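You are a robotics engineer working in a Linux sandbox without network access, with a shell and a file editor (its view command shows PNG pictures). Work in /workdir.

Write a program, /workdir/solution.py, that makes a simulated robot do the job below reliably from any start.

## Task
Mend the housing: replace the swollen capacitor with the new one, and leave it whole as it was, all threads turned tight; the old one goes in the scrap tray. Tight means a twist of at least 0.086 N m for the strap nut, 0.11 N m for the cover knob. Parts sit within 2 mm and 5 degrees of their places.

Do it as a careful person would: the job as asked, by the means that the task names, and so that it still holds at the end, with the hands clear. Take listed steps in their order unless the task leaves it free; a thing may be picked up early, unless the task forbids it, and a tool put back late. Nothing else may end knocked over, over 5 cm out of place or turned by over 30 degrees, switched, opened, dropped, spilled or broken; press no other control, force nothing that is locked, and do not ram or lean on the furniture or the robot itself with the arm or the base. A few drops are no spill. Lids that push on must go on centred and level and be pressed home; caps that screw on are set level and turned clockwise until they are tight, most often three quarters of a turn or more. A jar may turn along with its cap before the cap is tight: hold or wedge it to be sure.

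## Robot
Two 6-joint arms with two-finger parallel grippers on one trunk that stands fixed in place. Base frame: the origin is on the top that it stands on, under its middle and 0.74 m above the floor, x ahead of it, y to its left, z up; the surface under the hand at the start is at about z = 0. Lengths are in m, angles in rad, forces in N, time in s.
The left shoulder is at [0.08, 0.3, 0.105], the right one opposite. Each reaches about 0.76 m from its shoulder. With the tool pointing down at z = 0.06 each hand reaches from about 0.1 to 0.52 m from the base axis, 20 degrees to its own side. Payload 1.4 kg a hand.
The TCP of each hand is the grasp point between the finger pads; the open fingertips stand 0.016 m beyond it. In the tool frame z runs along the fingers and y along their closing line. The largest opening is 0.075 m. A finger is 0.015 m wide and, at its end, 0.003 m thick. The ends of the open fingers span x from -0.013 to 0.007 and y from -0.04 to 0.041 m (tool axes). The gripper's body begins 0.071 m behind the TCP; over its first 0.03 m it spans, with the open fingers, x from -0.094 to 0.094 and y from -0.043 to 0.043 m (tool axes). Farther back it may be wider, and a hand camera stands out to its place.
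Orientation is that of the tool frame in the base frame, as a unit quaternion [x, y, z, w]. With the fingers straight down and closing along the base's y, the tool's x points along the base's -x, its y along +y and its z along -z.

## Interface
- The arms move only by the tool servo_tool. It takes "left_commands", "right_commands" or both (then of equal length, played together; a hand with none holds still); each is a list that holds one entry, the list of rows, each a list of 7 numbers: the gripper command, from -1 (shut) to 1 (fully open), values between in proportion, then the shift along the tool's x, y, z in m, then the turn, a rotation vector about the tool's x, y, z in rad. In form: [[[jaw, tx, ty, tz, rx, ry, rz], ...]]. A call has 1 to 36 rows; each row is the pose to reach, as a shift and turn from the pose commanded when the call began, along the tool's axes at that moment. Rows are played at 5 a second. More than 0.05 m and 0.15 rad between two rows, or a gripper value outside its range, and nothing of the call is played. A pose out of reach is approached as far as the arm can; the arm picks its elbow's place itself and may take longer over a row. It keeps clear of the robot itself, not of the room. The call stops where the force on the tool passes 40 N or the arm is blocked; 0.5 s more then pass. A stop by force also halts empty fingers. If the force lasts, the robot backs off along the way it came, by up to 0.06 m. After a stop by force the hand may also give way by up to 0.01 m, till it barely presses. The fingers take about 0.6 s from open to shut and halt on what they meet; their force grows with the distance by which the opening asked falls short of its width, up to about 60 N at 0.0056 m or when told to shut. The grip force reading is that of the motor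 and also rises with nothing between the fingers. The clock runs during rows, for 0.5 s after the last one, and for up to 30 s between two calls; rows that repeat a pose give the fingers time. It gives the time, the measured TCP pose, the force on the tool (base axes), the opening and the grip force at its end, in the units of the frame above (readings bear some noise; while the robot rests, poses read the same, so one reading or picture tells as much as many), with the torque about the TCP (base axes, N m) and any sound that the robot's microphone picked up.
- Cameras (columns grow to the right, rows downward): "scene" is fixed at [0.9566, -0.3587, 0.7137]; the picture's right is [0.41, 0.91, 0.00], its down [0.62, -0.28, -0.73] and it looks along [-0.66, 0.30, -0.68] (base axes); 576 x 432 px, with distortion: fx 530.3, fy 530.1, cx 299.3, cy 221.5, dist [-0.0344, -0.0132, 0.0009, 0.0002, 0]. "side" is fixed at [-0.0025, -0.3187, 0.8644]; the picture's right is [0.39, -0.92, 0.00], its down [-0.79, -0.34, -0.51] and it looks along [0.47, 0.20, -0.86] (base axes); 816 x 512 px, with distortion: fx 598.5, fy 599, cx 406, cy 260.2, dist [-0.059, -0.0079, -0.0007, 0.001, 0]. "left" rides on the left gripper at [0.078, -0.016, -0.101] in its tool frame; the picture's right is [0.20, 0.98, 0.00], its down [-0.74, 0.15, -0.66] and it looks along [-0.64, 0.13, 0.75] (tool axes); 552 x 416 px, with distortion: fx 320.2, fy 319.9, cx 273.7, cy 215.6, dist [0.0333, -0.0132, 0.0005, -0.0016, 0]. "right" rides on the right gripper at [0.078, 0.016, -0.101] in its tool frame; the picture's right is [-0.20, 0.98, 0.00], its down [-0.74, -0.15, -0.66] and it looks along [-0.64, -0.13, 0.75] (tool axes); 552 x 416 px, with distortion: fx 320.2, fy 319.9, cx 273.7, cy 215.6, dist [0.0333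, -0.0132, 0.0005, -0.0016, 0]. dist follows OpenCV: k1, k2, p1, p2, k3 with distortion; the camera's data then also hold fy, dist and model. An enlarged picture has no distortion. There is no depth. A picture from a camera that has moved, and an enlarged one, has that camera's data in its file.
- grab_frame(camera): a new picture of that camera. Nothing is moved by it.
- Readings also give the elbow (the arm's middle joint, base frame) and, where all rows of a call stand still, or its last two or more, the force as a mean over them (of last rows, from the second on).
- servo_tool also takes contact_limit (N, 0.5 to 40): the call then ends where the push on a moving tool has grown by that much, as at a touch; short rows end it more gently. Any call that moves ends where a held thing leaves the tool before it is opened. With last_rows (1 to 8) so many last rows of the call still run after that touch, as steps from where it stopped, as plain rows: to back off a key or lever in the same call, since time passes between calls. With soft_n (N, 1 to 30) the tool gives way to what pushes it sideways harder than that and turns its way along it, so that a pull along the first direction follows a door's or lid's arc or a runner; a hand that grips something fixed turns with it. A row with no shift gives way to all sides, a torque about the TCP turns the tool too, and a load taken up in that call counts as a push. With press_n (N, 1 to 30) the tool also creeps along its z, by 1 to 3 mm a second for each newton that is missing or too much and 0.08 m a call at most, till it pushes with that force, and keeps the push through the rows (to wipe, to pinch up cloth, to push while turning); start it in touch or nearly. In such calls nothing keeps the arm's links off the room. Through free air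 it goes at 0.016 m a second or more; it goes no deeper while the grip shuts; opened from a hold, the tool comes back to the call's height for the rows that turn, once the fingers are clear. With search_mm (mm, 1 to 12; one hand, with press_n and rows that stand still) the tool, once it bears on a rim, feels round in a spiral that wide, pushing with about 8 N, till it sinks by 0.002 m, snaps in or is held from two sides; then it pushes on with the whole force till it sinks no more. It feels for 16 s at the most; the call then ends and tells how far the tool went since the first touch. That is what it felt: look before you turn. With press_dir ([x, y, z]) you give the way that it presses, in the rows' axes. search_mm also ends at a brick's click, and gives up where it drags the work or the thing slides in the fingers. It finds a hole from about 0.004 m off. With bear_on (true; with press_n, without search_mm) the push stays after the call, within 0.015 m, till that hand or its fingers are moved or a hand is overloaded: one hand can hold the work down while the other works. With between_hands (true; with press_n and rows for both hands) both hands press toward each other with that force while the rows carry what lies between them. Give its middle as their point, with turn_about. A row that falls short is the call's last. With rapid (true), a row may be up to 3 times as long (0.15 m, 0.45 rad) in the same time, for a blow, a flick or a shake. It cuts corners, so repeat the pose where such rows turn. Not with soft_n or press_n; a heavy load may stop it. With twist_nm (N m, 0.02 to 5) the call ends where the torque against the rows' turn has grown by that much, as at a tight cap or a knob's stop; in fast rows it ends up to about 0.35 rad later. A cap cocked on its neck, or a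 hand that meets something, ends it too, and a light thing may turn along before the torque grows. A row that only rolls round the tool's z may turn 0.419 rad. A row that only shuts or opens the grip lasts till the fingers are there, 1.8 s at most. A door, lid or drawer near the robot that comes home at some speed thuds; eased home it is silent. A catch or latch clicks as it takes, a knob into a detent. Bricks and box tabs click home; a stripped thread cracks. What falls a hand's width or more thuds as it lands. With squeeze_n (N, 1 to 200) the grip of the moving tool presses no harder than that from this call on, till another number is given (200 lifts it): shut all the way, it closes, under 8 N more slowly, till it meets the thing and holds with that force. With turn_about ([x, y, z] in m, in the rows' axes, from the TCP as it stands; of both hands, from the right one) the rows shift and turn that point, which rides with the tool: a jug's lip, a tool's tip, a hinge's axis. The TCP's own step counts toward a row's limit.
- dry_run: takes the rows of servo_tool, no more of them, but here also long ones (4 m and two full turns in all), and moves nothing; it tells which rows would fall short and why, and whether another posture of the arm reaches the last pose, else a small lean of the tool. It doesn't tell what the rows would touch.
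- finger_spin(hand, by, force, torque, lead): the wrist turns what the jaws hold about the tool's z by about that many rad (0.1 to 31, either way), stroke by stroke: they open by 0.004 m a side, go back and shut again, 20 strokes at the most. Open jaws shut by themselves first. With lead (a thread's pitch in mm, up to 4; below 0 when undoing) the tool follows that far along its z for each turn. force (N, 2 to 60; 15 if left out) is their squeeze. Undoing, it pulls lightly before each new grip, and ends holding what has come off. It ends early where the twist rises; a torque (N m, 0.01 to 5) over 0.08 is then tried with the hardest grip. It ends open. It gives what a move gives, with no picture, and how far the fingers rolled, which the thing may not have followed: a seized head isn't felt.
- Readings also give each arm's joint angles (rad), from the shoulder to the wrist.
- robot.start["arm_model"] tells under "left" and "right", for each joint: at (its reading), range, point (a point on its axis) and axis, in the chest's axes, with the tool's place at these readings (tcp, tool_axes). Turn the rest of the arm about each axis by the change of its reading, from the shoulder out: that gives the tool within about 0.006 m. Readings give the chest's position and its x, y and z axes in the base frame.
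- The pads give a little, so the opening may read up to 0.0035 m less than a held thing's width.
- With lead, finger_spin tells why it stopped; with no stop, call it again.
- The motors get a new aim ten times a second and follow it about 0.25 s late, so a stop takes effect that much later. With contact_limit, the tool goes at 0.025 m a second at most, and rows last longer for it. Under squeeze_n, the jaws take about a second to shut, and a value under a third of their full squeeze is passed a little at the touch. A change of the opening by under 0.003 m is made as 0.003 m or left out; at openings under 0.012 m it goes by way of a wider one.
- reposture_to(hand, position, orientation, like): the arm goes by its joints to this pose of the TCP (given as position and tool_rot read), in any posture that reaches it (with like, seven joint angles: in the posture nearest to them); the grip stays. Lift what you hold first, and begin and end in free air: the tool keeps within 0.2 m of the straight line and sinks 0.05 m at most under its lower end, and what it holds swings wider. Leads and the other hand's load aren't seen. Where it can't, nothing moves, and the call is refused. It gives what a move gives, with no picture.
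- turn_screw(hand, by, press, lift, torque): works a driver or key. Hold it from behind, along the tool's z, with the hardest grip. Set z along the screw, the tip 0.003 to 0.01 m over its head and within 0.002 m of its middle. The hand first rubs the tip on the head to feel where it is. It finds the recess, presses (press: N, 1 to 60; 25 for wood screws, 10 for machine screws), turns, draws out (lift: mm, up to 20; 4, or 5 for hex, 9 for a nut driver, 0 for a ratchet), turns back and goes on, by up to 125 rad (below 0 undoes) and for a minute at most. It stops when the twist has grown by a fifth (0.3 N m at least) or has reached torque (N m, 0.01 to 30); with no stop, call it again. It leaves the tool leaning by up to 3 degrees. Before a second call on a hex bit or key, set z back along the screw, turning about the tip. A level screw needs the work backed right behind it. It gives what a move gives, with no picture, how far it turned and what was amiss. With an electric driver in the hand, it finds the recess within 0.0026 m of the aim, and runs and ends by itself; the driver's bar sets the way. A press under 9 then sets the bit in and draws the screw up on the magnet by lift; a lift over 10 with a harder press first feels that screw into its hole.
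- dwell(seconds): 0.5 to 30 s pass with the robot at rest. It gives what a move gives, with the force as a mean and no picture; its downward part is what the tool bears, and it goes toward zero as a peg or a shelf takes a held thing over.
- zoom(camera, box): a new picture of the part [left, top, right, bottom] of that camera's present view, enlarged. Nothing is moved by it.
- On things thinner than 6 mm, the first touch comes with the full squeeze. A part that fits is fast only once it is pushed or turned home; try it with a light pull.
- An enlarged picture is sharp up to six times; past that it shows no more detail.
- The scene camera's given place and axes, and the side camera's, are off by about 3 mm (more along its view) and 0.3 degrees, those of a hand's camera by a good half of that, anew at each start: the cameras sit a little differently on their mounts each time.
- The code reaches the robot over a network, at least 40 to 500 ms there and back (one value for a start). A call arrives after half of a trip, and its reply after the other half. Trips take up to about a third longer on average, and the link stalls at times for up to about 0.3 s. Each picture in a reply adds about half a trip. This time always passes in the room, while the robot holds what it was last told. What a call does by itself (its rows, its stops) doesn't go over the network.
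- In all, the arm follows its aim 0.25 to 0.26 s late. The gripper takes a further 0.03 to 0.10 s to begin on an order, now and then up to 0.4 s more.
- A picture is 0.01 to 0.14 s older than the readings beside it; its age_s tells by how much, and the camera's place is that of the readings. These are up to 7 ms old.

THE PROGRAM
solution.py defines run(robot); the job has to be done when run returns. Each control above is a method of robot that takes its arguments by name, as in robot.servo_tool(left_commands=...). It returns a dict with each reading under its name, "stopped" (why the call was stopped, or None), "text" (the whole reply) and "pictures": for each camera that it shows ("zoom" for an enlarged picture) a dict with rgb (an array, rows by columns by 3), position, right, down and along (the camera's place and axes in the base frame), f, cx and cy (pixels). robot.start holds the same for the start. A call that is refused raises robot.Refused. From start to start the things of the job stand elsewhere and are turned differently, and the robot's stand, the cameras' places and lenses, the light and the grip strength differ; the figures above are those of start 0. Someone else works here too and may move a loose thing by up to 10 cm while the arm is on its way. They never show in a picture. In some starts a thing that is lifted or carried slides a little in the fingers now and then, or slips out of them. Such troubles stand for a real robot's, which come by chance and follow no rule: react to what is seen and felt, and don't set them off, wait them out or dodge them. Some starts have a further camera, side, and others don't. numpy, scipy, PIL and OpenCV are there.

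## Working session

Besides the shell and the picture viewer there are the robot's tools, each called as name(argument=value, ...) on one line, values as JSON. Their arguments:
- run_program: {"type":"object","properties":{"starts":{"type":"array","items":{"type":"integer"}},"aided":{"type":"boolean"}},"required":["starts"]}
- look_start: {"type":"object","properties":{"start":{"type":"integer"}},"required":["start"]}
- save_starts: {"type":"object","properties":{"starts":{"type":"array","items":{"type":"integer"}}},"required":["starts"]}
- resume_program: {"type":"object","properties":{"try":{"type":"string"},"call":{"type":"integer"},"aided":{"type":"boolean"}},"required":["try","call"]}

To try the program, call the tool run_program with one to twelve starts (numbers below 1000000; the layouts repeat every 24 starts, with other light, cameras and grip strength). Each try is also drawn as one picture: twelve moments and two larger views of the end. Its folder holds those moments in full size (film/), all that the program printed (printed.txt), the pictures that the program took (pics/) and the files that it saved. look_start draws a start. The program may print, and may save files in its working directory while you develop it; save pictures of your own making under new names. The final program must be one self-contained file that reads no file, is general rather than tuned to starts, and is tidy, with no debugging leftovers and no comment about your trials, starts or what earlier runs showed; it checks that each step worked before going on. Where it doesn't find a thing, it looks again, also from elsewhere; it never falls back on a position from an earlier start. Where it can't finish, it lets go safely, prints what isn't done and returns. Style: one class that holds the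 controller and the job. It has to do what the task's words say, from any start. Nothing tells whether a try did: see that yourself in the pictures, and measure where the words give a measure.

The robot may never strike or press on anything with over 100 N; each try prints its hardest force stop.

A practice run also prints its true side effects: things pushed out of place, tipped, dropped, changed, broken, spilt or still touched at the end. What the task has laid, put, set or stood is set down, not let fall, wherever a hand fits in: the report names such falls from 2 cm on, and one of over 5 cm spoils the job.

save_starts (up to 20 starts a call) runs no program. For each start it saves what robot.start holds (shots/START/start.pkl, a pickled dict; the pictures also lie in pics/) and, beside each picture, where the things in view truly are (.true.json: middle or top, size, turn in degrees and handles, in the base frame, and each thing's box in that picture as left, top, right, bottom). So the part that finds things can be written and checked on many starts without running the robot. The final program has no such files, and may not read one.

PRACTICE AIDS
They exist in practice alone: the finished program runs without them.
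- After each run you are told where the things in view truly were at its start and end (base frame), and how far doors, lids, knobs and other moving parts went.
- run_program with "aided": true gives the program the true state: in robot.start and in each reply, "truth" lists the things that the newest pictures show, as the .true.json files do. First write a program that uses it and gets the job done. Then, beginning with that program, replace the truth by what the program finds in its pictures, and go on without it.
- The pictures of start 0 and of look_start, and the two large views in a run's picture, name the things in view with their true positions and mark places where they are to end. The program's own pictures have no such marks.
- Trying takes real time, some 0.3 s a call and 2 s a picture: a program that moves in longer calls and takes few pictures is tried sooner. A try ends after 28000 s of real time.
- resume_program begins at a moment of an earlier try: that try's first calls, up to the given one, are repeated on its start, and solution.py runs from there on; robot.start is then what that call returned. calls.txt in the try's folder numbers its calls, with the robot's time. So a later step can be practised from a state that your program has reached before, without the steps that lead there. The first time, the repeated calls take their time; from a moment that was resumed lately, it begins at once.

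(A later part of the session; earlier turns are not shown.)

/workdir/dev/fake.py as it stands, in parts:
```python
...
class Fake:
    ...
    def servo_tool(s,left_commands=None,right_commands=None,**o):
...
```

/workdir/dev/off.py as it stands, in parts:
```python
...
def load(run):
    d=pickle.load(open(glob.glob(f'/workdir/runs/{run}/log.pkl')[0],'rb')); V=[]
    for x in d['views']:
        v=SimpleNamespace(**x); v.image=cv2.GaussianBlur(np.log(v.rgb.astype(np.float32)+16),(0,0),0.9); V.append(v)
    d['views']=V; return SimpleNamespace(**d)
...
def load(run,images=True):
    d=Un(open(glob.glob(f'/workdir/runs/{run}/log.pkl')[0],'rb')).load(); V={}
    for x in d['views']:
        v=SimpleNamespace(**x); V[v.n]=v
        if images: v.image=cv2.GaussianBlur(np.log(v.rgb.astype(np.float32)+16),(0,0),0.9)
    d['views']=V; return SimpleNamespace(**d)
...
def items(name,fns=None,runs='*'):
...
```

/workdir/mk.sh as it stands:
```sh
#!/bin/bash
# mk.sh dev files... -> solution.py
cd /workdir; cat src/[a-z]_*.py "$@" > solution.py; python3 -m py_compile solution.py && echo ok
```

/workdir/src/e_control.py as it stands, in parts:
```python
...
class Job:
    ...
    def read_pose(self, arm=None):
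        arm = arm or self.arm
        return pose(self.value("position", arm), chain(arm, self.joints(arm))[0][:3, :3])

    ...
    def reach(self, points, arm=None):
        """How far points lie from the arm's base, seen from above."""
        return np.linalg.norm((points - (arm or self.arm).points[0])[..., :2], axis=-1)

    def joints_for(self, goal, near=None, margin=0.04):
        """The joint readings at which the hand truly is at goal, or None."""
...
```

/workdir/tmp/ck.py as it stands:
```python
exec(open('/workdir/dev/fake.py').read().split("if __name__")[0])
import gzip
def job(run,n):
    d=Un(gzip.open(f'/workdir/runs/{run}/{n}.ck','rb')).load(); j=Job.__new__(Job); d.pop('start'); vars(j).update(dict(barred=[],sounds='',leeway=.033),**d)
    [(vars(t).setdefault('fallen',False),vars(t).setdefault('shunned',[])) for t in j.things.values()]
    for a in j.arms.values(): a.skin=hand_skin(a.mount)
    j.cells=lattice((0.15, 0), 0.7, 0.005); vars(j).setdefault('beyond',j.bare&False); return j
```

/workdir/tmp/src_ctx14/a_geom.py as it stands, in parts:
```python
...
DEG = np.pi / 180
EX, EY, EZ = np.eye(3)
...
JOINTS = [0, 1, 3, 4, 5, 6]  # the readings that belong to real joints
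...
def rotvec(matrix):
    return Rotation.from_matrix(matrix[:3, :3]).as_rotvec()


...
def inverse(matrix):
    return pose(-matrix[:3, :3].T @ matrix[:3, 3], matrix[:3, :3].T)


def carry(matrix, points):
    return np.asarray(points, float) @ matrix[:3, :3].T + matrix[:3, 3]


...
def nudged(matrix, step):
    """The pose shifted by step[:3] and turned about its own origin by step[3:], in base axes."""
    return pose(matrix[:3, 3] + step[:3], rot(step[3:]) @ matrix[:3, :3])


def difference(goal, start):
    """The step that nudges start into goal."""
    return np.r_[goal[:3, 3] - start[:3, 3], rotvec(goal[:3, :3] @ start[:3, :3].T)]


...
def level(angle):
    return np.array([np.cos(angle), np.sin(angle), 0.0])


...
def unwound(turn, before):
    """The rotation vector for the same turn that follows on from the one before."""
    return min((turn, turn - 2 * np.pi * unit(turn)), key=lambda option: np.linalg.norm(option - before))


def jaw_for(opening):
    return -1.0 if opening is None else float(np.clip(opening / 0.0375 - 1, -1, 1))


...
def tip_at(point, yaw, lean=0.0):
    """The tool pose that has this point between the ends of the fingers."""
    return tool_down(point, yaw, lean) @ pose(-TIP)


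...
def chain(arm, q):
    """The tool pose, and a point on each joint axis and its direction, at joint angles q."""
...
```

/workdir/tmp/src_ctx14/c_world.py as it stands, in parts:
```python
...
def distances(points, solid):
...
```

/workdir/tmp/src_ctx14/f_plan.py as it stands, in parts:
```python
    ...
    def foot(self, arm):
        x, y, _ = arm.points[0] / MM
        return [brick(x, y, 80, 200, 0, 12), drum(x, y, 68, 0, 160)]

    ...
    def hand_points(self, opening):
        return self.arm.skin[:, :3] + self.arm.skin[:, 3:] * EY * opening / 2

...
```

```bash
cd /workdir && cat > tmp/bl2.py <<'E'
exec(open('/workdir/tmp/ck.py').read())
np.set_printoptions(precision=2,suppress=True,linewidth=170); R=[]
for f in sorted(glob.glob('/workdir/runs/05[3-8]_start*/4.ck')+glob.glob('/workdir/runs/061_start*/4.ck')):
    run=f.split('/')[-2]; d=load(run,False); j=job(run,4); prev=None
    for c in d.calls:
        h=c['side']
        if h!=j.arm.side: continue
        q=np.array(c['rd'][h+'_joint angles'])[JOINTS]; T=chain(j.arm,q)[0]
        if j.reach(T[:3,3])<0.26:
            P=carry(T,j.hand_points(c['rd'][h+'_finger_gap'])); D=distances(P,j.foot(j.arm)[1]); D0=distances(P,j.foot(j.arm)[0]).min()
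            if D.min()<0.034: R.append((D.min(),run,c['n'],D0,P[D.argmin()][2],carry(inverse(T),P[D.argmin()])*1e3,np.abs(c['lead']/np.array([3.5,6.5,9,5.5,2,4])*1e3)[:4].min(),np.arccos(-T[2,2])/DEG,c['rd'][h+'_finger_gap']))
R.sort(key=lambda r:r[0]); last=None; seen=set()
for r in R:
    k=(r[1],round(r[0]*500))
    if k not in seen: seen.add(k); print('%.1f'%(r[0]*1e3),r[1],r[2],'plate %.0f z %.0f'%(r[3]*1e3,r[4]*1e3),r[5].round(),'sat %.1f lean %.0f gap %.0f'%(r[6],r[7],r[8]*1e3))
E
python3 tmp/bl2.py | head -60
```

```text
-7.0 056_start20 87 plate 63 z 129 [  7.  59. -62.] sat 0.0 lean 55 gap 75
-3.2 061_start171 443 plate 60 z 157 [-56. -59. -62.] sat 0.6 lean 22 gap 75
-1.9 056_start20 84 plate 62 z 129 [  7.  54. -62.] sat 0.2 lean 55 gap 64
-1.7 058_start140 376 plate 116 z 134 [ 101.  -33. -111.] sat 0.5 lean 24 gap 19
-0.8 056_start20 83 plate 39 z 104 [  7.  54. -62.] sat 0.7 lean 55 gap 64
-0.2 061_start167 548 plate 132 z 151 [ 106.    8. -112.] sat 0.5 lean 13 gap 44
1.5 061_start167 558 plate 133 z 151 [ 106.    8. -112.] sat 0.1 lean 12 gap 24
1.7 061_start171 366 plate 75 z 161 [  7.  56. -62.] sat 0.1 lean 9 gap 68
1.9 058_start140 374 plate 77 z 91 [ 101.  -33. -111.] sat 0.3 lean 24 gap 36
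2.2 057_start140 193 plate 75 z 126 [  7.  60. -62.] sat 0.1 lean 52 gap 75
2.7 056_start20 81 plate 14 z 67 [  7.  54. -62.] sat 0.7 lean 56 gap 64
2.9 061_start159 523 plate 120 z 149 [ 106.  -10. -111.] sat 0.4 lean 12 gap 42
3.1 061_start171 440 plate 60 z 160 [-64. -52. -62.] sat 0.3 lean 22 gap 61
3.1 058_start140 371 plate 76 z 90 [ 101.  -33. -111.] sat 0.4 lean 25 gap 36
3.2 061_start159 535 plate 123 z 152 [ 106.  -10. -111.] sat 0.0 lean 11 gap 24
3.2 061_start167 554 plate 97 z 110 [ 106.    8. -112.] sat 0.0 lean 12 gap 44
3.4 057_start140 238 plate 73 z 123 [  7.  60. -62.] sat 0.5 lean 52 gap 75
3.8 056_start20 69 plate 23 z 76 [  7.  51. -62.] sat 0.3 lean 55 gap 57
4.2 061_start164 417 plate 113 z 152 [ 107.   -9. -111.] sat 0.4 lean 9 gap 17
5.2 061_start159 534 plate 87 z 109 [ 106.  -10. -111.] sat 0.3 lean 10 gap 24
5.4 061_start171 182 plate 94 z 164 [-41. -59. -50.] sat 0.0 lean 14 gap 75
5.4 061_start167 130 plate 130 z 146 [ 106.    8. -112.] sat 0.2 lean 11 gap 24
5.4 056_start20 72 plate 15 z 80 [  8.  43. -90.] sat 0.0 lean 56 gap 57
5.5 057_start140 106 plate 77 z 124 [  7.  60. -62.] sat 0.1 lean 52 gap 75
6.1 061_start164 409 plate 105 z 131 [ 107.   -9. -111.] sat 0.1 lean 9 gap 32
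7.1 061_start171 370 plate 102 z 165 [  7.  54. -38.] sat 0.6 lean 10 gap 75
7.6 061_start164 410 plate 107 z 132 [ 107.   -9. -111.] sat 0.3 lean 9 gap 32
8.0 058_start157 289 plate 74 z 116 [  87.   -5. -129.] sat 0.3 lean 39 gap 53
8.0 056_start20 131 plate 73 z 125 [  7.  52. -62.] sat 0.4 lean 53 gap 60
8.4 061_start167 132 plate 103 z 114 [ 106.    8. -112.] sat 0.5 lean 11 gap 24
9.0 061_start171 37 plate 47 z 132 [  7.  52. -62.] sat 0.1 lean 11 gap 60
9.1 056_start20 130 plate 53 z 100 [  7.  52. -62.] sat 1.0 lean 53 gap 60
9.2 058_start157 40 plate 115 z 152 [  70.   -2. -109.] sat 0.2 lean 45 gap 75
9.4 058_start140 62 plate 79 z 122 [  7.  60. -62.] sat 0.3 lean 52 gap 75
9.5 057_start140 190 plate 74 z 125 [  7.  52. -62.] sat 0.6 lean 53 gap 60
11.0 061_start171 134 plate 87 z 161 [ -1.  52. -56.] sat 0.4 lean 31 gap 60
11.1 057_start140 234 plate 53 z 98 [  7.  52. -62.] sat 0.4 lean 53 gap 60
11.7 058_start154 30 plate 74 z 113 [  82.  -31. -128.] sat 0.1 lean 42 gap 38
11.7 058_start157 32 plate 46 z 167 [ -15.   14. -150.] sat 1.0 lean 44 gap 57
12.2 055_start31 51 plate 85 z 87 [ 101.   35. -112.] sat 0.1 lean 36 gap 54
12.4 056_start20 116 plate 38 z 74 [  7.  49. -62.] sat 0.2 lean 53 gap 53
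12.9 061_start163 386 plate 143 z 160 [ 105.    9. -112.] sat 0.4 lean 9 gap 23
13.0 057_start140 88 plate 38 z 74 [  7.  49. -62.] sat 0.5 lean 52 gap 53
13.1 056_start20 128 plate 33 z 62 [  7.  52. -62.] sat 0.8 lean 54 gap 60
13.2 061_start171 504 plate 19 z 109 [-25.  56. -62.] sat 0.2 lean 13 gap 68
13.8 058_start154 20 plate 73 z 113 [  82.  -31. -128.] sat 0.5 lean 41 gap 53
14.5 061_start163 377 plate 122 z 136 [ 105.    9. -112.] sat 0.4 lean 8 gap 45
14.6 056_start34 20 plate 71 z 110 [  81.  -30. -128.] sat 0.0 lean 42 gap 53
14.9 055_start31 58 plate 95 z 97 [ 101.   35. -112.] sat 0.1 lean 35 gap 38
15.1 061_start166 343 plate 141 z 158 [ 107.   -9. -111.] sat 0.1 lean 7 gap 42
15.1 057_start150 547 plate 142 z 151 [ 106.    8. -112.] sat 0.4 lean 20 gap 54
15.1 057_start140 91 plate 32 z 61 [  7.  49. -62.] sat 1.0 lean 53 gap 53
15.1 058_start157 305 plate 88 z 128 [  81.   -4. -122.] sat 0.0 lean 39 gap 60
15.2 058_start154 28 plate 32 z 71 [  82.  -31. -128.] sat 0.2 lean 42 gap 53
15.2 061_start171 60 plate 12 z 91 [  7.  52. -62.] sat 0.3 lean 14 gap 60
15.2 061_start159 92 plate 115 z 152 [ 101.  -35. -111.] sat 0.8 lean 10 gap 36
15.5 061_start163 381 plate 107 z 117 [ 105.    9. -112.] sat 0.1 lean 9 gap 45
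16.1 056_start34 24 plate 30 z 69 [  81.  -30. -128.] sat 0.4 lean 42 gap 53
16.1 057_start142 366 plate 141 z 159 [ 105.   -9. -111.] sat 0.2 lean 7 gap 36
16.3 058_start140 58 plate 58 z 97 [  7.  52. -62.] sat 1.0 lean 52 gap 60Exception ignored on flushing sys.stdout:
BrokenPipeError: [Errno 32] Broken pipe
```

```bash
cd /workdir && cat > solution.py <<'E'
def run(robot):
    r=robot.dry_run(left_commands=[[[.43,0,0,.004*k,0,0,0] for k in range(1,8)]]); print({k:v for k,v in r.items() if k not in('pictures','truth')})
    r=robot.dry_run(left_commands=[[[.43,0,0,.002,0,0,0]]]); print(r['text'])
    r=robot.dry_run(left_commands=[[[.43,0,0,.022,0,0,0]]]); print(r['text'])
    r=robot.servo_tool(left_commands=[[[.43,0,0,.007*k,0,0,0] for k in range(1,4)]]); print(r['text'][-600:], r.keys())
E
```

```text
(no output)
```

resume_program(try="061_start171", call=25)

```text
start 171: the program ran to its end; ended at 51 s after 4 calls; force stops 0; side effects: none; picture: runs/062_start171/film.png
truly, at the start (base frame, m): brown switch housing middle [0.427, 0.221, 0.049], turned -173.0 degrees; housing cover middle [0.427, 0.221, 0.052], turned -173.0 degrees; new capacitor middle [0.121, 0.164, 0.016], turned -79.0 degrees; cover knob middle [0.427, 0.221, 0.097], turned -173.0 degrees; scrap top [0.644, 0.054, 0.004], turned 174.0 degrees; switch housing leaflet middle [0.412, -0.138, 0.133], turned 177.0 degrees; spares board middle [0.156, 0.074, 0.01], turned 170.0 degrees; scrap tray middle [0.644, 0.054, 0.015], turned 174.0 degrees; upper motor cover middle [0.625, -0.07, -0.181], turned 180.0 degrees
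truly, at the end (base frame, m): brown switch housing middle [0.427, 0.221, 0.049], turned -173.0 degrees; housing cover middle [0.427, 0.221, 0.052], turned -173.0 degrees; new capacitor middle [0.121, 0.164, 0.016], turned -79.0 degrees; cover knob middle [0.427, 0.221, 0.097], turned -173.0 degrees; scrap top [0.644, 0.054, 0.004], turned 174.0 degrees; spares board middle [0.156, 0.074, 0.01], turned 170.0 degrees; switch housing leaflet middle [0.412, -0.138, 0.133], turned 177.0 degrees; upper motor cover middle [0.625, -0.07, -0.181], turned 180.0 degrees; scrap tray middle [0.644, 0.054, 0.015], turned 174.0 degrees
{'stopped': None, 'text': "left hand would fall short: row 6, 7 (row 6: the arm would meet the robot's body; short by 0.004 m and 0.0 rad; no clear posture reaches the last pose from here; it does with the tool turned by [-0.209, 0.14, -0.035] rad about the base axes)", 'left hand would fall short': "row 6, 7 (row 6: the arm would meet the robot's body; short by 0.004 m and 0.0 rad; no clear posture reaches the last pose from here; it does with the tool turned by [-0.209, 0.14, -0.035] rad about the base axes)"}
every row is in reach
every row is in reach
eft_grip_force: 0.1
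left_joint angles: [0.789, -0.562, 0.0, 2.635, 0.902, 1.478, 0.981]
left_elbow: [-0.0251, 0.385, 0.3289]
right_position: [0.3964, -0.2967, 0.1223]
right_tool_rot: [0.001, 1.0, 0.003, -0.013]
right_wrist_force: [0.8, -0.2, 0.2]
right_wrist_torque: [0.0, 0.0, -0.04]
right_finger_gap: 0.0749
right_grip_force: 0.2
right_joint angles: [0.007, 0.452, 0.0, 1.283, 1.433, 1.566, 0.007]
right_elbow: [0.195, -0.2988, 0.3418]
left joints allow a turn about the tool's z of: [0.873, 0.0]
chest position: [-0.0, 0.0001, 0.105]
chest axes: [[1.0, 0.0, 0.0], [0.0, 1.0, 0.0], [0.0, 0.0, 1.0]] dict_keys(['stopped', 'text', 't', 'left_position', 'left_tool_rot', 'left_wrist_force', 'left_wrist_torque', 'left_finger_gap', 'left_grip_force', 'left_joint angles', 'left_elbow', 'right_position', 'right_tool_rot', 'right_wrist_force', 'right_wrist_torque', 'right_finger_gap', 'right_grip_force', 'right_joint angles', 'right_elbow', "left joints allow a turn about the tool's z of", 'chest position', 'chest axes', 'pictures'])
```

```bash
cd /workdir && cat > tmp/probe.py <<'E'

import pickle,re
def run(robot):
    j=Job(robot); out=[]; rng=np.random.default_rng(0)
    for side in ('left','right'):
        j.arm=arm=j.arms[side]; base=arm.points[0]*(1,1,0); inward=-np.sign(base[1]); origin=inverse(j.read_pose())
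        for k in range(1500):
            o=inward*rng.uniform(-0.6,2.0); lean=rng.choice([0,.1,.2,.3,.5,.7,.9])*rng.uniform(.8,1.1); roll=rng.uniform(-1.8,1.8); z=rng.choice([.008,.015,.03,.06,.09]); g=rng.choice([.02,.05,.075])
            rs=np.linspace(.30,.06,33); P=[tip_at(base+r*level(o)+z*EZ,o+roll,lean) for r in rs]
            if j.joints_for(P[0]) is None or j.joints_for(P[8]) is None: continue
            first=[nudged(j.read_pose(),difference(P[0],j.read_pose())*s) for s in (.33,.66)]
            rows=[];turn=np.zeros(3)
            for p in first+P:
                L=origin@p; turn=unwound(rotvec(L),turn); rows.append([jaw_for(g),*L[:3,3].tolist(),*turn.tolist()])
            try: t=robot.dry_run(**{side+'_commands':[rows]})['text']
            except robot.Refused as e: t='REF '+str(e)
            out.append(dict(side=side,o=o,lean=lean,roll=roll,z=z,g=g,P=P,text=t))
            if len(out)%400==0: break
    pickle.dump((out,{s:{k:v for k,v in vars(a).items() if k!='lens'} for s,a in j.arms.items()}),open('probe.pkl','wb'))
    for o in out[:6]: print(o['text'][:200])
E
./mk.sh; python3 - <<'E'
s=open('/workdir/solution.py').read(); open('/workdir/solution.py','w').write(s+open('/workdir/tmp/probe.py').read())
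E
```

```text
ok
```

run_program(starts=[171], aided=true)

```text
start 171: the program ran to its end; ended at 246 s after 800 calls; force stops 0; side effects: none; picture: runs/063_start171/film.png
truly, at the start (base frame, m): brown switch housing middle [0.427, 0.221, 0.049], turned -173.0 degrees; housing cover middle [0.427, 0.221, 0.052], turned -173.0 degrees; new capacitor middle [0.121, 0.164, 0.016], turned -79.0 degrees; cover knob middle [0.427, 0.221, 0.097], turned -173.0 degrees; scrap top [0.644, 0.054, 0.004], turned 174.0 degrees; switch housing leaflet middle [0.412, -0.138, 0.133], turned 177.0 degrees; spares board middle [0.156, 0.074, 0.01], turned 170.0 degrees; scrap tray middle [0.644, 0.054, 0.015], turned 174.0 degrees; upper motor cover middle [0.625, -0.07, -0.181], turned 180.0 degrees
truly, at the end (base frame, m): brown switch housing middle [0.427, 0.221, 0.049], turned -173.0 degrees; housing cover middle [0.427, 0.221, 0.052], turned -173.0 degrees; new capacitor middle [0.121, 0.164, 0.016], turned -79.0 degrees; cover knob middle [0.427, 0.221, 0.097], turned -173.0 degrees; scrap top [0.644, 0.054, 0.004], turned 174.0 degrees; switch housing leaflet middle [0.412, -0.138, 0.133], turned 177.0 degrees; spares board middle [0.156, 0.074, 0.01], turned 170.0 degrees; scrap tray middle [0.644, 0.054, 0.015], turned 174.0 degrees; upper motor cover middle [0.625, -0.07, -0.181], turned 180.0 degrees
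left hand would fall short: row 23, 24, 25, 26, 27, 28, 29, 30, 31, 32, 33, 34, 35 (row 23: the arm would meet the robot's body; short by 0.008 m and 0.0 rad; no clear posture reaches the last pose fr
left hand would fall short: row 3, 4, 5, 6, 7, 8, 9, 10, 11, 12, 13, 24, 25, 26, 27, 28, 29, 30, 31, 32, 33, 34, 35 (row 3: the arm would meet the robot's body; short by 0.077 m and 0.192 rad; no clea
left hand would fall short: row 3, 4, 5, 6, 7, 8, 9, 10, 11, 12, 13, 29, 30, 31, 32, 33, 34, 35 (row 3: the arm would meet the robot's body; short by 0.082 m and 0.087 rad; no clear posture reaches th
left hand would fall short: row 23, 24, 25, 26, 27, 28, 29, 30, 31, 32, 33, 34, 35 (row 23: the arm would meet the robot's body; short by 0.01 m and 0.0 rad; no clear posture reaches the last pose fro
left hand would fall short: row 26, 27, 28, 29, 30, 31, 32, 33, 34, 35 (row 26: the arm would meet the robot's body; short by 0.008 m and 0.0 rad; no clear posture reaches the last pose from here)
left hand would fall short: row 17, 18, 19, 20, 21, 22, 23, 24, 25, 26, 27, 28, 29, 30, 31, 32, 33, 34, 35 (row 17: the arm would meet the robot's body; short by 0.009 m and 0.0 rad; no clear posture
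```

```bash
cd /workdir && cp -r src tmp/src_ctx15 && ./mk.sh && wc -l solution.py && ls runs | tail -5 && cat tmp/probe.py && grep -n "def foot" -A25 src/f_plan.py
```

```text
ok
2445 solution.py
061_start169
061_start170
061_start171
062_start171
063_start171

import pickle,re
def run(robot):
    j=Job(robot); out=[]; rng=np.random.default_rng(0)
    for side in ('left','right'):
        j.arm=arm=j.arms[side]; base=arm.points[0]*(1,1,0); inward=-np.sign(base[1]); origin=inverse(j.read_pose())
        for k in range(1500):
            o=inward*rng.uniform(-0.6,2.0); lean=rng.choice([0,.1,.2,.3,.5,.7,.9])*rng.uniform(.8,1.1); roll=rng.uniform(-1.8,1.8); z=rng.choice([.008,.015,.03,.06,.09]); g=rng.choice([.02,.05,.075])
            rs=np.linspace(.30,.06,33); P=[tip_at(base+r*level(o)+z*EZ,o+roll,lean) for r in rs]
            if j.joints_for(P[0]) is None or j.joints_for(P[8]) is None: continue
            first=[nudged(j.read_pose(),difference(P[0],j.read_pose())*s) for s in (.33,.66)]
            rows=[];turn=np.zeros(3)
            for p in first+P:
                L=origin@p; turn=unwound(rotvec(L),turn); rows.append([jaw_for(g),*L[:3,3].tolist(),*turn.tolist()])
            try: t=robot.dry_run(**{side+'_commands':[rows]})['text']
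            except robot.Refused as e: t='REF '+str(e)
            out.append(dict(side=side,o=o,lean=lean,roll=roll,z=z,g=g,P=P,text=t))
            if len(out)%400==0: break
    pickle.dump((out,{s:{k:v for k,v in vars(a).items() if k!='lens'} for s,a in j.arms.items()}),open('probe.pkl','wb'))
    for o in out[:6]: print(o['text'][:200])
18:    def foot(self, arm):
19-        x, y, _ = arm.points[0] / MM
20-        return [brick(x, y, 80, 200, 0, 12), drum(x, y, 68, 0, 160)]
21-
22-    def links(self, arm):
23-        return [(pose(point), np.array([LINK])) for point in link_points(chain(arm, self.joints(arm))[1])]
24-
25-    def obstacles(self, ignored=None):
26-        """All that the working arm has to keep clear of; its own foot comes first."""
27-        idle = next(arm for arm in self.arms.values() if arm is not self.arm)
28-        hand = [(self.read_pose(idle) @ place, size) for place, size in (brick(-5, 0, 215, 140, -160, -35), brick(-20, 0, 85, 120, -35, 25))]
29-        mast = [(place, size + 0.015) for place, size in MAST]
30-        things = [thing for thing in self.things.values() if thing.holder != "hand" and thing is not ignored]
31-        return self.foot(self.arm) + self.foot(idle) + self.links(idle) + hand + mast + [solid for thing in things for solid in self.solids(thing)]
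32-
33-    def hand_points(self, opening):
34-        return self.arm.skin[:, :3] + self.arm.skin[:, 3:] * EY * opening / 2
35-
36-    def room(self, q, points, solids):
37-        """At this posture, how far these points of the hand and the arm's links stay from the solids and from the table."""
38-        tool, joints, _ = self.true_chain(q)
39-        points = carry(tool, points)
40-        return np.array([min(clearance(points, solids), clearance(link_points(joints), solids[2:], LINK + 0.03) - LINK), points[:, 2].min()])
41-
42-    def access(self, goal, lift, opening, solids, margin, floor=2.5 * MM, elbow=0.0):
43-        """Whether the hand can come to goal in a straight line from this shift off it, with the elbow bent by at least this much."""
```

```bash
cd /workdir && cat src/f_plan.py
```

```text
    # -------------------------------------------------------------- planning moves

    def place(self, thing):
        frames = {"table": lambda: np.eye(4), "housing": self.housing, "hand": self.tool}
        return frames[thing.holder]() @ thing.local

    def middle(self, thing):
        return carry(self.place(thing), thing.kind.middle)

    def home(self, thing):
        return self.housing() @ thing.seat

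    def solids(self, thing, place=None):
        place = self.place(thing) if place is None else place
        return [(place @ local, size) for local, size in thing.kind.solids]

    def foot(self, arm):
        x, y, _ = arm.points[0] / MM
        return [brick(x, y, 80, 200, 0, 12), drum(x, y, 68, 0, 160)]

    def links(self, arm):
        return [(pose(point), np.array([LINK])) for point in link_points(chain(arm, self.joints(arm))[1])]

    def obstacles(self, ignored=None):
        """All that the working arm has to keep clear of; its own foot comes first."""
        idle = next(arm for arm in self.arms.values() if arm is not self.arm)
        hand = [(self.read_pose(idle) @ place, size) for place, size in (brick(-5, 0, 215, 140, -160, -35), brick(-20, 0, 85, 120, -35, 25))]
        mast = [(place, size + 0.015) for place, size in MAST]
        things = [thing for thing in self.things.values() if thing.holder != "hand" and thing is not ignored]
        return self.foot(self.arm) + self.foot(idle) + self.links(idle) + hand + mast + [solid for thing in things for solid in self.solids(thing)]

    def hand_points(self, opening):
        return self.arm.skin[:, :3] + self.arm.skin[:, 3:] * EY * opening / 2

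    def room(self, q, points, solids):
        """At this posture, how far these points of the hand and the arm's links stay from the solids and from the table."""
        tool, joints, _ = self.true_chain(q)
        points = carry(tool, points)
        return np.array([min(clearance(points, solids), clearance(link_points(joints), solids[2:], LINK + 0.03) - LINK), points[:, 2].min()])

    def access(self, goal, lift, opening, solids, margin, floor=2.5 * MM, elbow=0.0):
        """Whether the hand can come to goal in a straight line from this shift off it, with the elbow bent by at least this much."""
        points, need = self.hand_points(opening), (margin, floor)
        at_goal = carry(goal, points)
        q = self.joints_for(goal) if at_goal[:, 2].min() >= floor and clearance(at_goal, solids, margin) >= margin else None
        if q is None or q[2] < elbow:
            return False
        path = self.straight(shifted(goal, lift), 0.015, goal, q, 0.03)
        if path is None or any(np.abs(step - posture).max() < 0.2 for step in path for posture in self.barred):
            return False
        return all((self.room(step, points, solids) >= need).all() for step in [q] + path)

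    def within_reach(self, goal):
        """The goal, drawn in by the few millimetres that bring it and the way to it within the arm's reach."""
        options = (shifted(goal, -step * level(self.outward(goal[:3, 3]))) for step in np.arange(0, 0.011, 0.002))
        return next((option for option in options if self.straight(option, margin=0.02)), goal)

    def steepest(self, point, roll=0.0):
        """The most upright pose in which the hand comfortably reaches a point, or None."""
        out = self.outward(point)
        goals = (tool_down(point, out + roll, lean, out) for lean in np.arange(0, 1.5, 0.1))
        return next((goal for goal in goals if self.joints_for(goal, margin=0.06) is not None), None)

    def detours(self, q):
        """Postures that lie above this one or nearer to the arm's base."""
        tool = self.true_chain(q)[0]
        point, out = tool[:3, 3], self.outward(tool[:3, 3])
        roll, base, radius = np.clip(wrap(facing(tool) - out), -1.8, 1.8), self.arm.points[0] * (1, 1, 0), self.reach(point)
        places = [(radius, point[2] + 0.05, roll), (min(radius, 0.5), 0.16, roll), (min(radius, 0.45), 0.23, roll), (0.25, 0.2, roll),
                  (0.3, 0.3, roll), (0.28, 0.42, roll), (0.15, 0.17, roll), (0.15, 0.17, np.copysign(1.5, roll)), (0.14, 0.24, 0)]
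        goals = [self.steepest(base + distance * level(out) + height * EZ, turn) for distance, height, turn in places]
        goals += [shifted(tool, shift) for shift in (0.03 * EZ, 0.08 * EZ, 0.03 * EZ - 0.06 * level(out))]
        postures = [self.joints_for(goal) for goal in goals if goal is not None]
        return [posture for posture in postures if posture is not None]

    def route(self, goal, margin):
        """Joint readings along a way to this pose that keeps this margin from everything, or None."""
        start, end, solids, points = self.joints(), self.joints_for(goal, margin=0.01), self.obstacles(), self.hand_points(self.gap())
        if end is None:
            return None
        if self.held:
            points = np.vstack([points, carry(self.held.local, self.held.kind.skin)])
        ends = [(self.true_chain(q)[0][:3, 3], self.room(q, points, solids) - MM) for q in (start, end)]

        def free(q):
            tip = self.true_chain(q)[0][:3, 3]
            need = np.min([room + 0.25 * max(0, np.linalg.norm(tip - at) - 0.035) for at, room in ends] + [(margin, 0.025)], axis=0)
            return (self.room(q, points, solids) >= need).all()

        @cache
        def clear(a, b):
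            return all(map(free, np.linspace(nodes[a], nodes[b], 3 * len(self.sweep(nodes[a], nodes[b])) + 1)[1:]))

        nodes = np.array([start, end])
        if not clear(0, 1):
            nodes = np.array([start, end, *filter(free, self.detours(start) + self.detours(end))])
        lengths = np.linalg.norm((nodes[:, None] - nodes) * (1, 1, 1, 1, 1, 0.5), axis=2) + 0.05
        while (before := dijkstra(lengths, indices=0, return_predecessors=True)[1])[1] >= 0:
            legs = [(before[1], 1)]
            while legs[0][0]:
                legs.insert(0, (before[legs[0][0]], legs[0][0]))
            blocked = next((leg for leg in legs if not clear(*leg)), None)
            if blocked is None:
                return [q for a, b in legs for q in self.sweep(nodes[a], nodes[b]) + [nodes[b]]][:-1]
            lengths[blocked] = np.inf
        return None

    def travel(self, goal):
        if self.approach([goal]) is None:
            raise Mishap("there is no clear way for the arm")

    def approach(self, goals, off=None):
        """Go to the first of these poses to which there is a clear way, or to the shift off(pose) from it; gives that pose or None."""
        for margin, options in zip((0.016, 0.007), tee(islice(goals, 8))):
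            for goal in options:
                path = self.route(shifted(goal, off(goal)) if off else goal, margin)
                if path is not None:
                    self.play(path)
                    return goal
        return None

    def unscreened(self, goal, point, solids):
        """Whether the hand's camera, in this pose, has a clear view of a point past these solids."""
        return clearance(np.linspace(point, carry(goal, self.arm.mount[:3, 3]), 14)[2:], solids) > 0.012

    def vantages(self, point, distance, rolls=ROLLS):
        """Poses from which the hand's camera looks down on a point from beyond the fingertips, the best first."""
        out, solids, options = self.outward(point), self.obstacles(), []
        for roll in rolls:
            for lean in np.arange(0.0, 1.3, 0.12):
                goal = tool_down(point, out + roll, lean, out) @ pose((max(-0.005, 0.4 * distance - 0.06), 0, -distance))
                if self.access(goal, CENTRE, WIDE, solids, 0.02) and carry(goal, self.hand_points(WIDE))[:, 2].min() > 0.035:
                    steepness = unit((goal @ self.arm.mount)[:3, 3] - point)[2]
                    options.append((steepness - 0.06 * abs(roll) + 0.4 * self.unscreened(goal, point, solids), goal))
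                    break
        return [goal for _, goal in sorted(options, key=lambda option: -option[0])]

    def depth_within(self, region):
        """For each cell of the table, how far it lies inside a region of cells."""
        return cv2.distanceTransform(region.reshape(int(len(region) ** 0.5), -1).astype(np.uint8), cv2.DIST_L2, 5).ravel() * 0.005

    def workspace(self):
        """The cells of the table from which the hand can take things: in its reach, and not behind the mast."""
        base, span = self.arm.points[0] * (1, 1, 0), self.reach(self.cells)
        rays = self.cells - base
        nearest = base + (rays @ -base / (span ** 2 + 1e-9)).clip(0, 1)[:, None] * rays
        return (np.linalg.norm(nearest, axis=1) > 0.1) & (self.reach(self.cells * (1, -1, 1)) > 0.12) & (span > 0.1) & (span < 0.57)

    def spots(self, thing, near):
        """Bare places on the table where this thing can be left, the handiest first."""
        room = self.depth_within(self.bare)
        radius, span = np.linalg.norm(thing.kind.size[:2]) / 2 if thing.kind.period else thing.kind.size[0] / 2, self.reach(self.cells)
        usable = (room > radius + 0.012) & (span > 0.15) & (span < 0.5)
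        points, room, span = self.cells[usable], room[usable], span[usable]
        for solid in self.obstacles(thing) + [solid for name, (_, solids) in self.reserved.items() if name != thing.name for solid in solids]:
            room = np.min([room] + [distances(points + height * EZ, solid) for height in (0.002, 0.02, 0.07)], axis=0)
        room -= radius
        scores = 2 * room.clip(max=0.045) - np.linalg.norm(points - near * (1, 1, 0), axis=1) - 2 * (np.abs(span - 0.3) - 0.06).clip(0)
        scores += 1.5 * self.depth_within(self.workspace())[usable].clip(max=0.1)
        return points[peaks(points, np.where(room > 0.014, scores, -np.inf), 0.03, -np.inf, 40)] if len(points) else points

    def landings(self, thing, grip, up, spots, opening, margin=0.008):
        """Poses in which the hand can leave a thing that it holds at grip on these spots, with its own direction up pointing up."""
        solids, hand = self.obstacles(thing), raising(up) @ grip[:3, :3]
        keep_clear = [points for name, (points, _) in self.reserved.items() if name != thing.name and len(points)]
        for spot in spots:
            for roll in np.r_[ROLLS, 2.05, -2.05]:
                turn = rot(EZ * (self.outward(spot) + roll - facing(hand))) @ raising(up)
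                place = resting(thing.kind, turn, spot)
                if any(clearance(points, self.solids(thing, place)) < 0.012 for points in keep_clear):
                    break
                goal = place @ grip
                if self.access(goal, self.backing(goal), opening, solids, margin, 0):
                    yield goal

    def standings(self, thing, grip, spots, opening, margin=0.008):
        """Poses in which the hand can leave a thing so that it stands, leaning it as little as keeps the hand off the table."""
        for tilt in thing.kind.tilts:
            up = unit(EZ - np.tan(tilt) * unit(grip[:3, 2] * (1, 1, 0)))
            if -grip[:3, 2] @ up > np.cos(50 * DEG) and (carry(grip, self.hand_points(opening)) @ up).min() > (thing.kind.skin @ up).min():
                yield from self.landings(thing, grip, up, spots, opening, margin)

    def backing(self, goal):
        """The shift by which the hand draws back from a thing on the table."""
        return 0.042 * unit(EZ - 0.6 * goal[:3, 2])

    def holds(self, thing, place, leans=None):
        """Poses in which the hand holds an upright thing as it has to for fitting it."""
        point = carry(place, thing.kind.hold * EZ)
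        yaws = heading(place[:3, 1]) + np.array([0, np.pi]) if thing.kind.period else self.outward(point) + ROLLS
        return (tip_at(point, yaw, lean) for lean in leans or thing.kind.leans for yaw in yaws)

    def fits_seat(self, thing, goal, margin=0.2 * MM):
        """Whether the hand can bring the thing to its seat, or take it from there, in this pose."""
        kind = thing.kind
        return self.access(goal, (max(kind.entry + 0.008, HOVER) + kind.rest) * EZ, kind.opening, self.obstacles(thing), margin)

    def turning_range(self, thing):
        """The lean, and the first and last yaw, of the longest stroke round a thread that has room to spare at both its ends."""
        point = carry(self.home(thing), thing.kind.hold * EZ)
        yaws, best = self.outward(point) + np.linspace(-1.85, 1.85, 21), (0.5, None)
        for rank, lean in enumerate(thing.kind.leans):
            first = None
            for yaw in yaws:
                if self.fits_seat(thing, tip_at(point, yaw, lean), 3.5 * MM):
                    first = yaw if first is None else first
                    best = max(best, (yaw - first - 0.3 * rank, (lean, first, yaw)), key=lambda entry: entry[0])
                elif not self.fits_seat(thing, tip_at(point, yaw, lean)):
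                    first = None
            if best[0] > 3.4 - 0.3 * rank:
                break
        if best[1] is None:
            raise Unfinished(f"the hand has no room to turn the {thing.name}")
        return best[1]

    def pinches(self, thing):
        """The lines along which the fingers may close on a thing as it lies: point, direction and width."""
        place, kind = self.place(thing), thing.kind
        waist, middle, down = carry(place, kind.hold * EZ if place[2, 2] > 0.8 else kind.waist), self.middle(thing), -place[:3, 2]
        around = [level(self.outward(middle) + turn) for turn in np.arange(8) * np.pi / 4]
        if kind is STRAP and down[2] > 0.8:
            return [(carry(place, 0.002 * EZ), place[:3, 1], kind.size[1])]
        if kind.period:
            lines = zip((waist, waist, middle), place[:3, :3].T, (kind.width, kind.solids[-1][1][1], kind.size[2]))
            return [line for line in lines if abs(line[1][2]) < 0.5]
        if kind is COVER and down[2] > 0.8:
            return [(carry(place, 0.008 * EZ) + 0.061 * unit(axis - axis @ down * down), axis, 0.004) for axis in around]
        if abs(down[2]) > 0.8:
            return [(waist, axis, kind.width) for axis in around[:4]]
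        return [(waist, unit(np.cross(EZ, down)), kind.width), (middle, down, kind.size[2])][:1 if kind is COVER else 2]

    def rough_grips(self, thing):
        """Ways to pick up a thing as it lies: pose, width and opening, with those first that let the hand stand it up."""
        down, options = -self.place(thing)[:3, 2], []
        skews, leans = np.array([0, 8, -8, 16, -16, 23, -23, 30, -30]) * DEG, np.array([0, 10, 20, 28, 34, 40, 45, 49, 51, 53, 56, 58]) * DEG
        if down[2] > 0.8:
            skews, leans = skews[:1], np.r_[leans, -leans[4:7]]
        for (point, axis, width), side, skew, lean in product(self.pinches(thing), (1, -1), skews, leans):
            yaw = heading(axis) + side * np.pi / 2 + skew
            hand = rot(-level(yaw) * side * np.arcsin(axis[2]) / 2) @ tool_down(CENTRE, yaw, lean)[:3, :3]
            slant = np.arccos(np.clip(hand[:, 2] @ down, -1, 1))
            cost = abs(slant - 39 * DEG) if slant < 42 * DEG else 0.5 + 0.3 * lean + 0.3 * (level(yaw) @ down < -0.7)
            cost = {1: abs(slant - (170 if thing.kind is STRAP else 134) * DEG), -1: abs(lean - 0.2)}.get(int(down[2] / 0.8), cost) + 2 * abs(skew)
            for rise, short in product((0.003, 0.006, 0.009), (0.0, 0.007)):
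                goal = pose(point + rise * EZ - short * level(yaw) - 0.009 * hand[:, 2], hand)
                options.append((cost + 30 * rise + 80 * short, goal, width, min(WIDE, width + 0.016 + 0.025 * abs(skew))))
        return [option[1:] for option in sorted(options, key=lambda option: option[0])]
```

```bash
cd /workdir && cat src/c_world.py && cat tmp/bl.py tmp/ck.py && python3 -c "
import pickle
out,arms=pickle.load(open('runs/063_start171/probe.pkl','rb'))
for o in out[:5]: print(o['text'][:600]); print()
print(arms['left'].keys())
"
```

```text
# ------------------------------------------------------------------ solids and the robot's own shape

# A solid is a pose and a size: a radius for a ball, radius and height for a cylinder, or the three sides of a box.

def drum(x, y, radius, low, high):
    return pose(np.array([x, y, (low + high) / 2]) * MM), np.array([radius, high - low]) * MM


def brick(x, y, length, width, low, high, yaw=0.0):
    return upright(np.array([x, y, (low + high) / 2]) * MM, yaw), np.array([length, width, high - low]) * MM


def grown(box, margin):
    return box[0], box[1] + 2 * margin


def distances(points, solid):
    place, size = solid
    local = (points - place[:3, 3]) @ place[:3, :3]
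    if len(size) == 1:
        return np.linalg.norm(local, axis=1) - size[0]
    if len(size) == 2:
        beyond = np.c_[np.hypot(local[:, 0], local[:, 1]) - size[0], np.abs(local[:, 2]) - size[1] / 2]
    else:
        beyond = np.abs(local) - size / 2
    return np.linalg.norm(beyond.clip(0), axis=1) + beyond.max(1).clip(max=0)


def skin(solid, spacing):
    """Points on the surface of a solid."""
    place, size = solid
    half = size / 2 if len(size) == 3 else np.r_[size[0], size[0], size[-1] / len(size)]
    grid = np.stack(np.meshgrid(*(np.linspace(-1, 1, int(2 * side / spacing) + 2) for side in half)), -1).reshape(-1, 3)
    grid = grid[np.abs(grid).max(1) == 1]
    if len(size) < 3:
        curved = grid[:, :4 - len(size)]
        curved[:] = unit(curved) * np.abs(curved).max(1, keepdims=True)
    return carry(place, grid * half)


def clearance(points, solids, horizon=0.03):
    """The least distance from these points to the solids, as far as it is under the horizon."""
    low, high = points.min(0) - horizon, points.max(0) + horizon
    least = horizon
    for place, size in solids:
        half = np.abs(place[:3, :3]) @ (size / 2 if len(size) == 3 else np.r_[size[0], size[0], size[-1] / len(size)])
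        if (place[:3, 3] + half > low).all() and (place[:3, 3] - half < high).all():
            near = points[(np.abs(points - place[:3, 3]) < half + least).all(1)]
            least = min(least, distances(near, (place, size)).min(initial=least))
    return least


def grounded(points, solids):
    """Points of the table, raised onto those solids over them that are low enough, or round and broad enough, to lie on."""
    heights = np.zeros(len(points))
    for solid in solids:
        top = solid[0][2, 3] + solid[1][-1] / 2
        if top < (0.08 if len(solid[1]) == 2 and solid[1][0] > 0.05 else 0.016):
            heights = np.maximum(heights, top * (distances(points + (top - MM) * EZ, solid) < 0))
    return points + heights[:, None] * EZ


MAST = [drum(0, 0, 47, 0, 90), (pose((-0.075, 0, 0.34), rot(-EY * 0.26)), np.array([0.032, 0.6]))]
LINK = 0.05  # radius of the arm's links
FINGER = [(15.9, -6, 2.5), (-15.5, -32, 8), (-38, -55, 17), (-49, -96, 22), (-66, -96, 22)]  # z, back edge and thickness in mm


def finger_solids(gap):
    """Convex pieces that cover the fingers and the slide behind them, in the tool frame."""
    pieces = [corners((-0.096, -0.06, -0.09), (-0.003, 0.06, -0.066))]
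    for side in (1, -1):
        slabs = [np.array([[x * MM, side * (gap / 2 + depth * MM), z * MM] for x in (7, back) for depth in (0, thick)])
                 for z, back, thick in FINGER]
        pieces += [np.vstack(pair) for pair in zip(slabs, slabs[1:])]
    return pieces


def hand_skin(mount):
    """Points on the hand in the tool frame, each with the way in which it moves as the fingers open."""
    depths, backs, thicknesses = np.array(FINGER[::-1]).T
    levels = np.r_[np.arange(15.9, -22, -3), np.arange(-26, -64, -6)]
    finger = np.vstack([skin(brick((7 + back) / 2, thick / 2, 7 - back, thick, z, z), (3.5 if z > -22 else 8) * MM)
                        for z, back, thick in zip(levels, np.interp(levels, depths, backs), np.interp(levels, depths, thicknesses))])
    finger = np.unique(finger, axis=0)
    stalk = np.linspace((0, 0, -0.1), mount[:3, 3] - 0.012 * mount[:3, 2], 8)
    body = np.vstack([skin(brick(-44, 0, 104, 86, -90, -62), 14 * MM), skin(drum(-44, 0, 32, -150, -90), 20 * MM),
                      skin((mount @ pose((0, 0, -0.012)), np.full(3, 0.026)), 10 * MM), stalk + 0.008 * EZ])
    return np.vstack([np.c_[finger, np.ones(len(finger))], np.c_[finger * (1, -1, 1), -np.ones(len(finger))],
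                      np.c_[body, np.zeros(len(body))]])


def link_points(points):
    """Points along the arm, from above the shoulder to the wrist."""
    return np.vstack([np.linspace(points[1], points[2], 7)[2:], np.linspace(points[2], points[3], 7)[1:], points[4:]])


def finger_outline(gap):
    def shape(eye):
        parts = []
        for side in (1, -1):
            def at(x, depth, z):
                return np.array([x * MM, side * (gap / 2 + depth * MM), z * MM])
            parts.append(edge(at(6, 3.3, 11), at(6, 7.7, -13), side * EY, 1))
            parts.append(edge(at(5, 0.3, 15.9), at(5, 1.7, 15.9), EZ, 1, 0.4 * MM))
            if side * eye[1] < gap / 2 - 6 * MM:
                parts.append(edge(at(-7.9, 0, 12), at(-27.1, 0.5, -10), -side * EY, 1))
                parts.append(edge(at(4, 0, 14.6), at(-2.5, 0, 14.6), -side * EY, 1))
        return np.vstack(parts)
    return shape
exec(open('/workdir/tmp/ck.py').read())
run=sys.argv[1]; d=load(run,False); j=job(run,4); np.set_printoptions(precision=2,suppress=True,linewidth=170)
print(j.arm.low,j.arm.high)
for c in d.calls:
    if c['n'] in map(int,sys.argv[2:]):
        h=c['side']; q=np.array(c['rd'][h+'_joint angles'])[JOINTS]; P=carry(c['tool'],j.hand_points(c['rd'][h+'_finger_gap']))
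        D=[distances(P,s) for s in j.foot(j.arm)+MAST]
        L=link_points(chain(j.arm,q)[1])
        print(c['n'],q,'lean %.0f'%(np.arccos(-c['tool'][2,2])/DEG),'roll %.0f'%(wrap(facing(c['tool'])-j.outward(c['tool'][:3,3]))/DEG),[round(x.min()*1e3) for x in D],carry(inverse(c['tool']),P[D[1].argmin()])*1e3)
exec(open('/workdir/dev/fake.py').read().split("if __name__")[0])
import gzip
def job(run,n):
    d=Un(gzip.open(f'/workdir/runs/{run}/{n}.ck','rb')).load(); j=Job.__new__(Job); d.pop('start'); vars(j).update(dict(barred=[],sounds='',leeway=.033),**d)
    [(vars(t).setdefault('fallen',False),vars(t).setdefault('shunned',[])) for t in j.things.values()]
    for a in j.arms.values(): a.skin=hand_skin(a.mount)
    j.cells=lattice((0.15, 0), 0.7, 0.005); vars(j).setdefault('beyond',j.bare&False); return j
left hand would fall short: row 23, 24, 25, 26, 27, 28, 29, 30, 31, 32, 33, 34, 35 (row 23: the arm would meet the robot's body; short by 0.008 m and 0.0 rad; no clear posture reaches the last pose from here)

left hand would fall short: row 3, 4, 5, 6, 7, 8, 9, 10, 11, 12, 13, 24, 25, 26, 27, 28, 29, 30, 31, 32, 33, 34, 35 (row 3: the arm would meet the robot's body; short by 0.077 m and 0.192 rad; no clear posture reaches the last pose from here)

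left hand would fall short: row 3, 4, 5, 6, 7, 8, 9, 10, 11, 12, 13, 29, 30, 31, 32, 33, 34, 35 (row 3: the arm would meet the robot's body; short by 0.082 m and 0.087 rad; no clear posture reaches the last pose from here)

left hand would fall short: row 23, 24, 25, 26, 27, 28, 29, 30, 31, 32, 33, 34, 35 (row 23: the arm would meet the robot's body; short by 0.01 m and 0.0 rad; no clear posture reaches the last pose from here)

left hand would fall short: row 26, 27, 28, 29, 30, 31, 32, 33, 34, 35 (row 26: the arm would meet the robot's body; short by 0.008 m and 0.0 rad; no clear posture reaches the last pose from here)

dict_keys(['side', 'at', 'low', 'high', 'points', 'tool', 'axes', 'lens_shift', 'jaw', 'sense', 'lead', 'guess', 'fix', 'mount', 'skin'])
```

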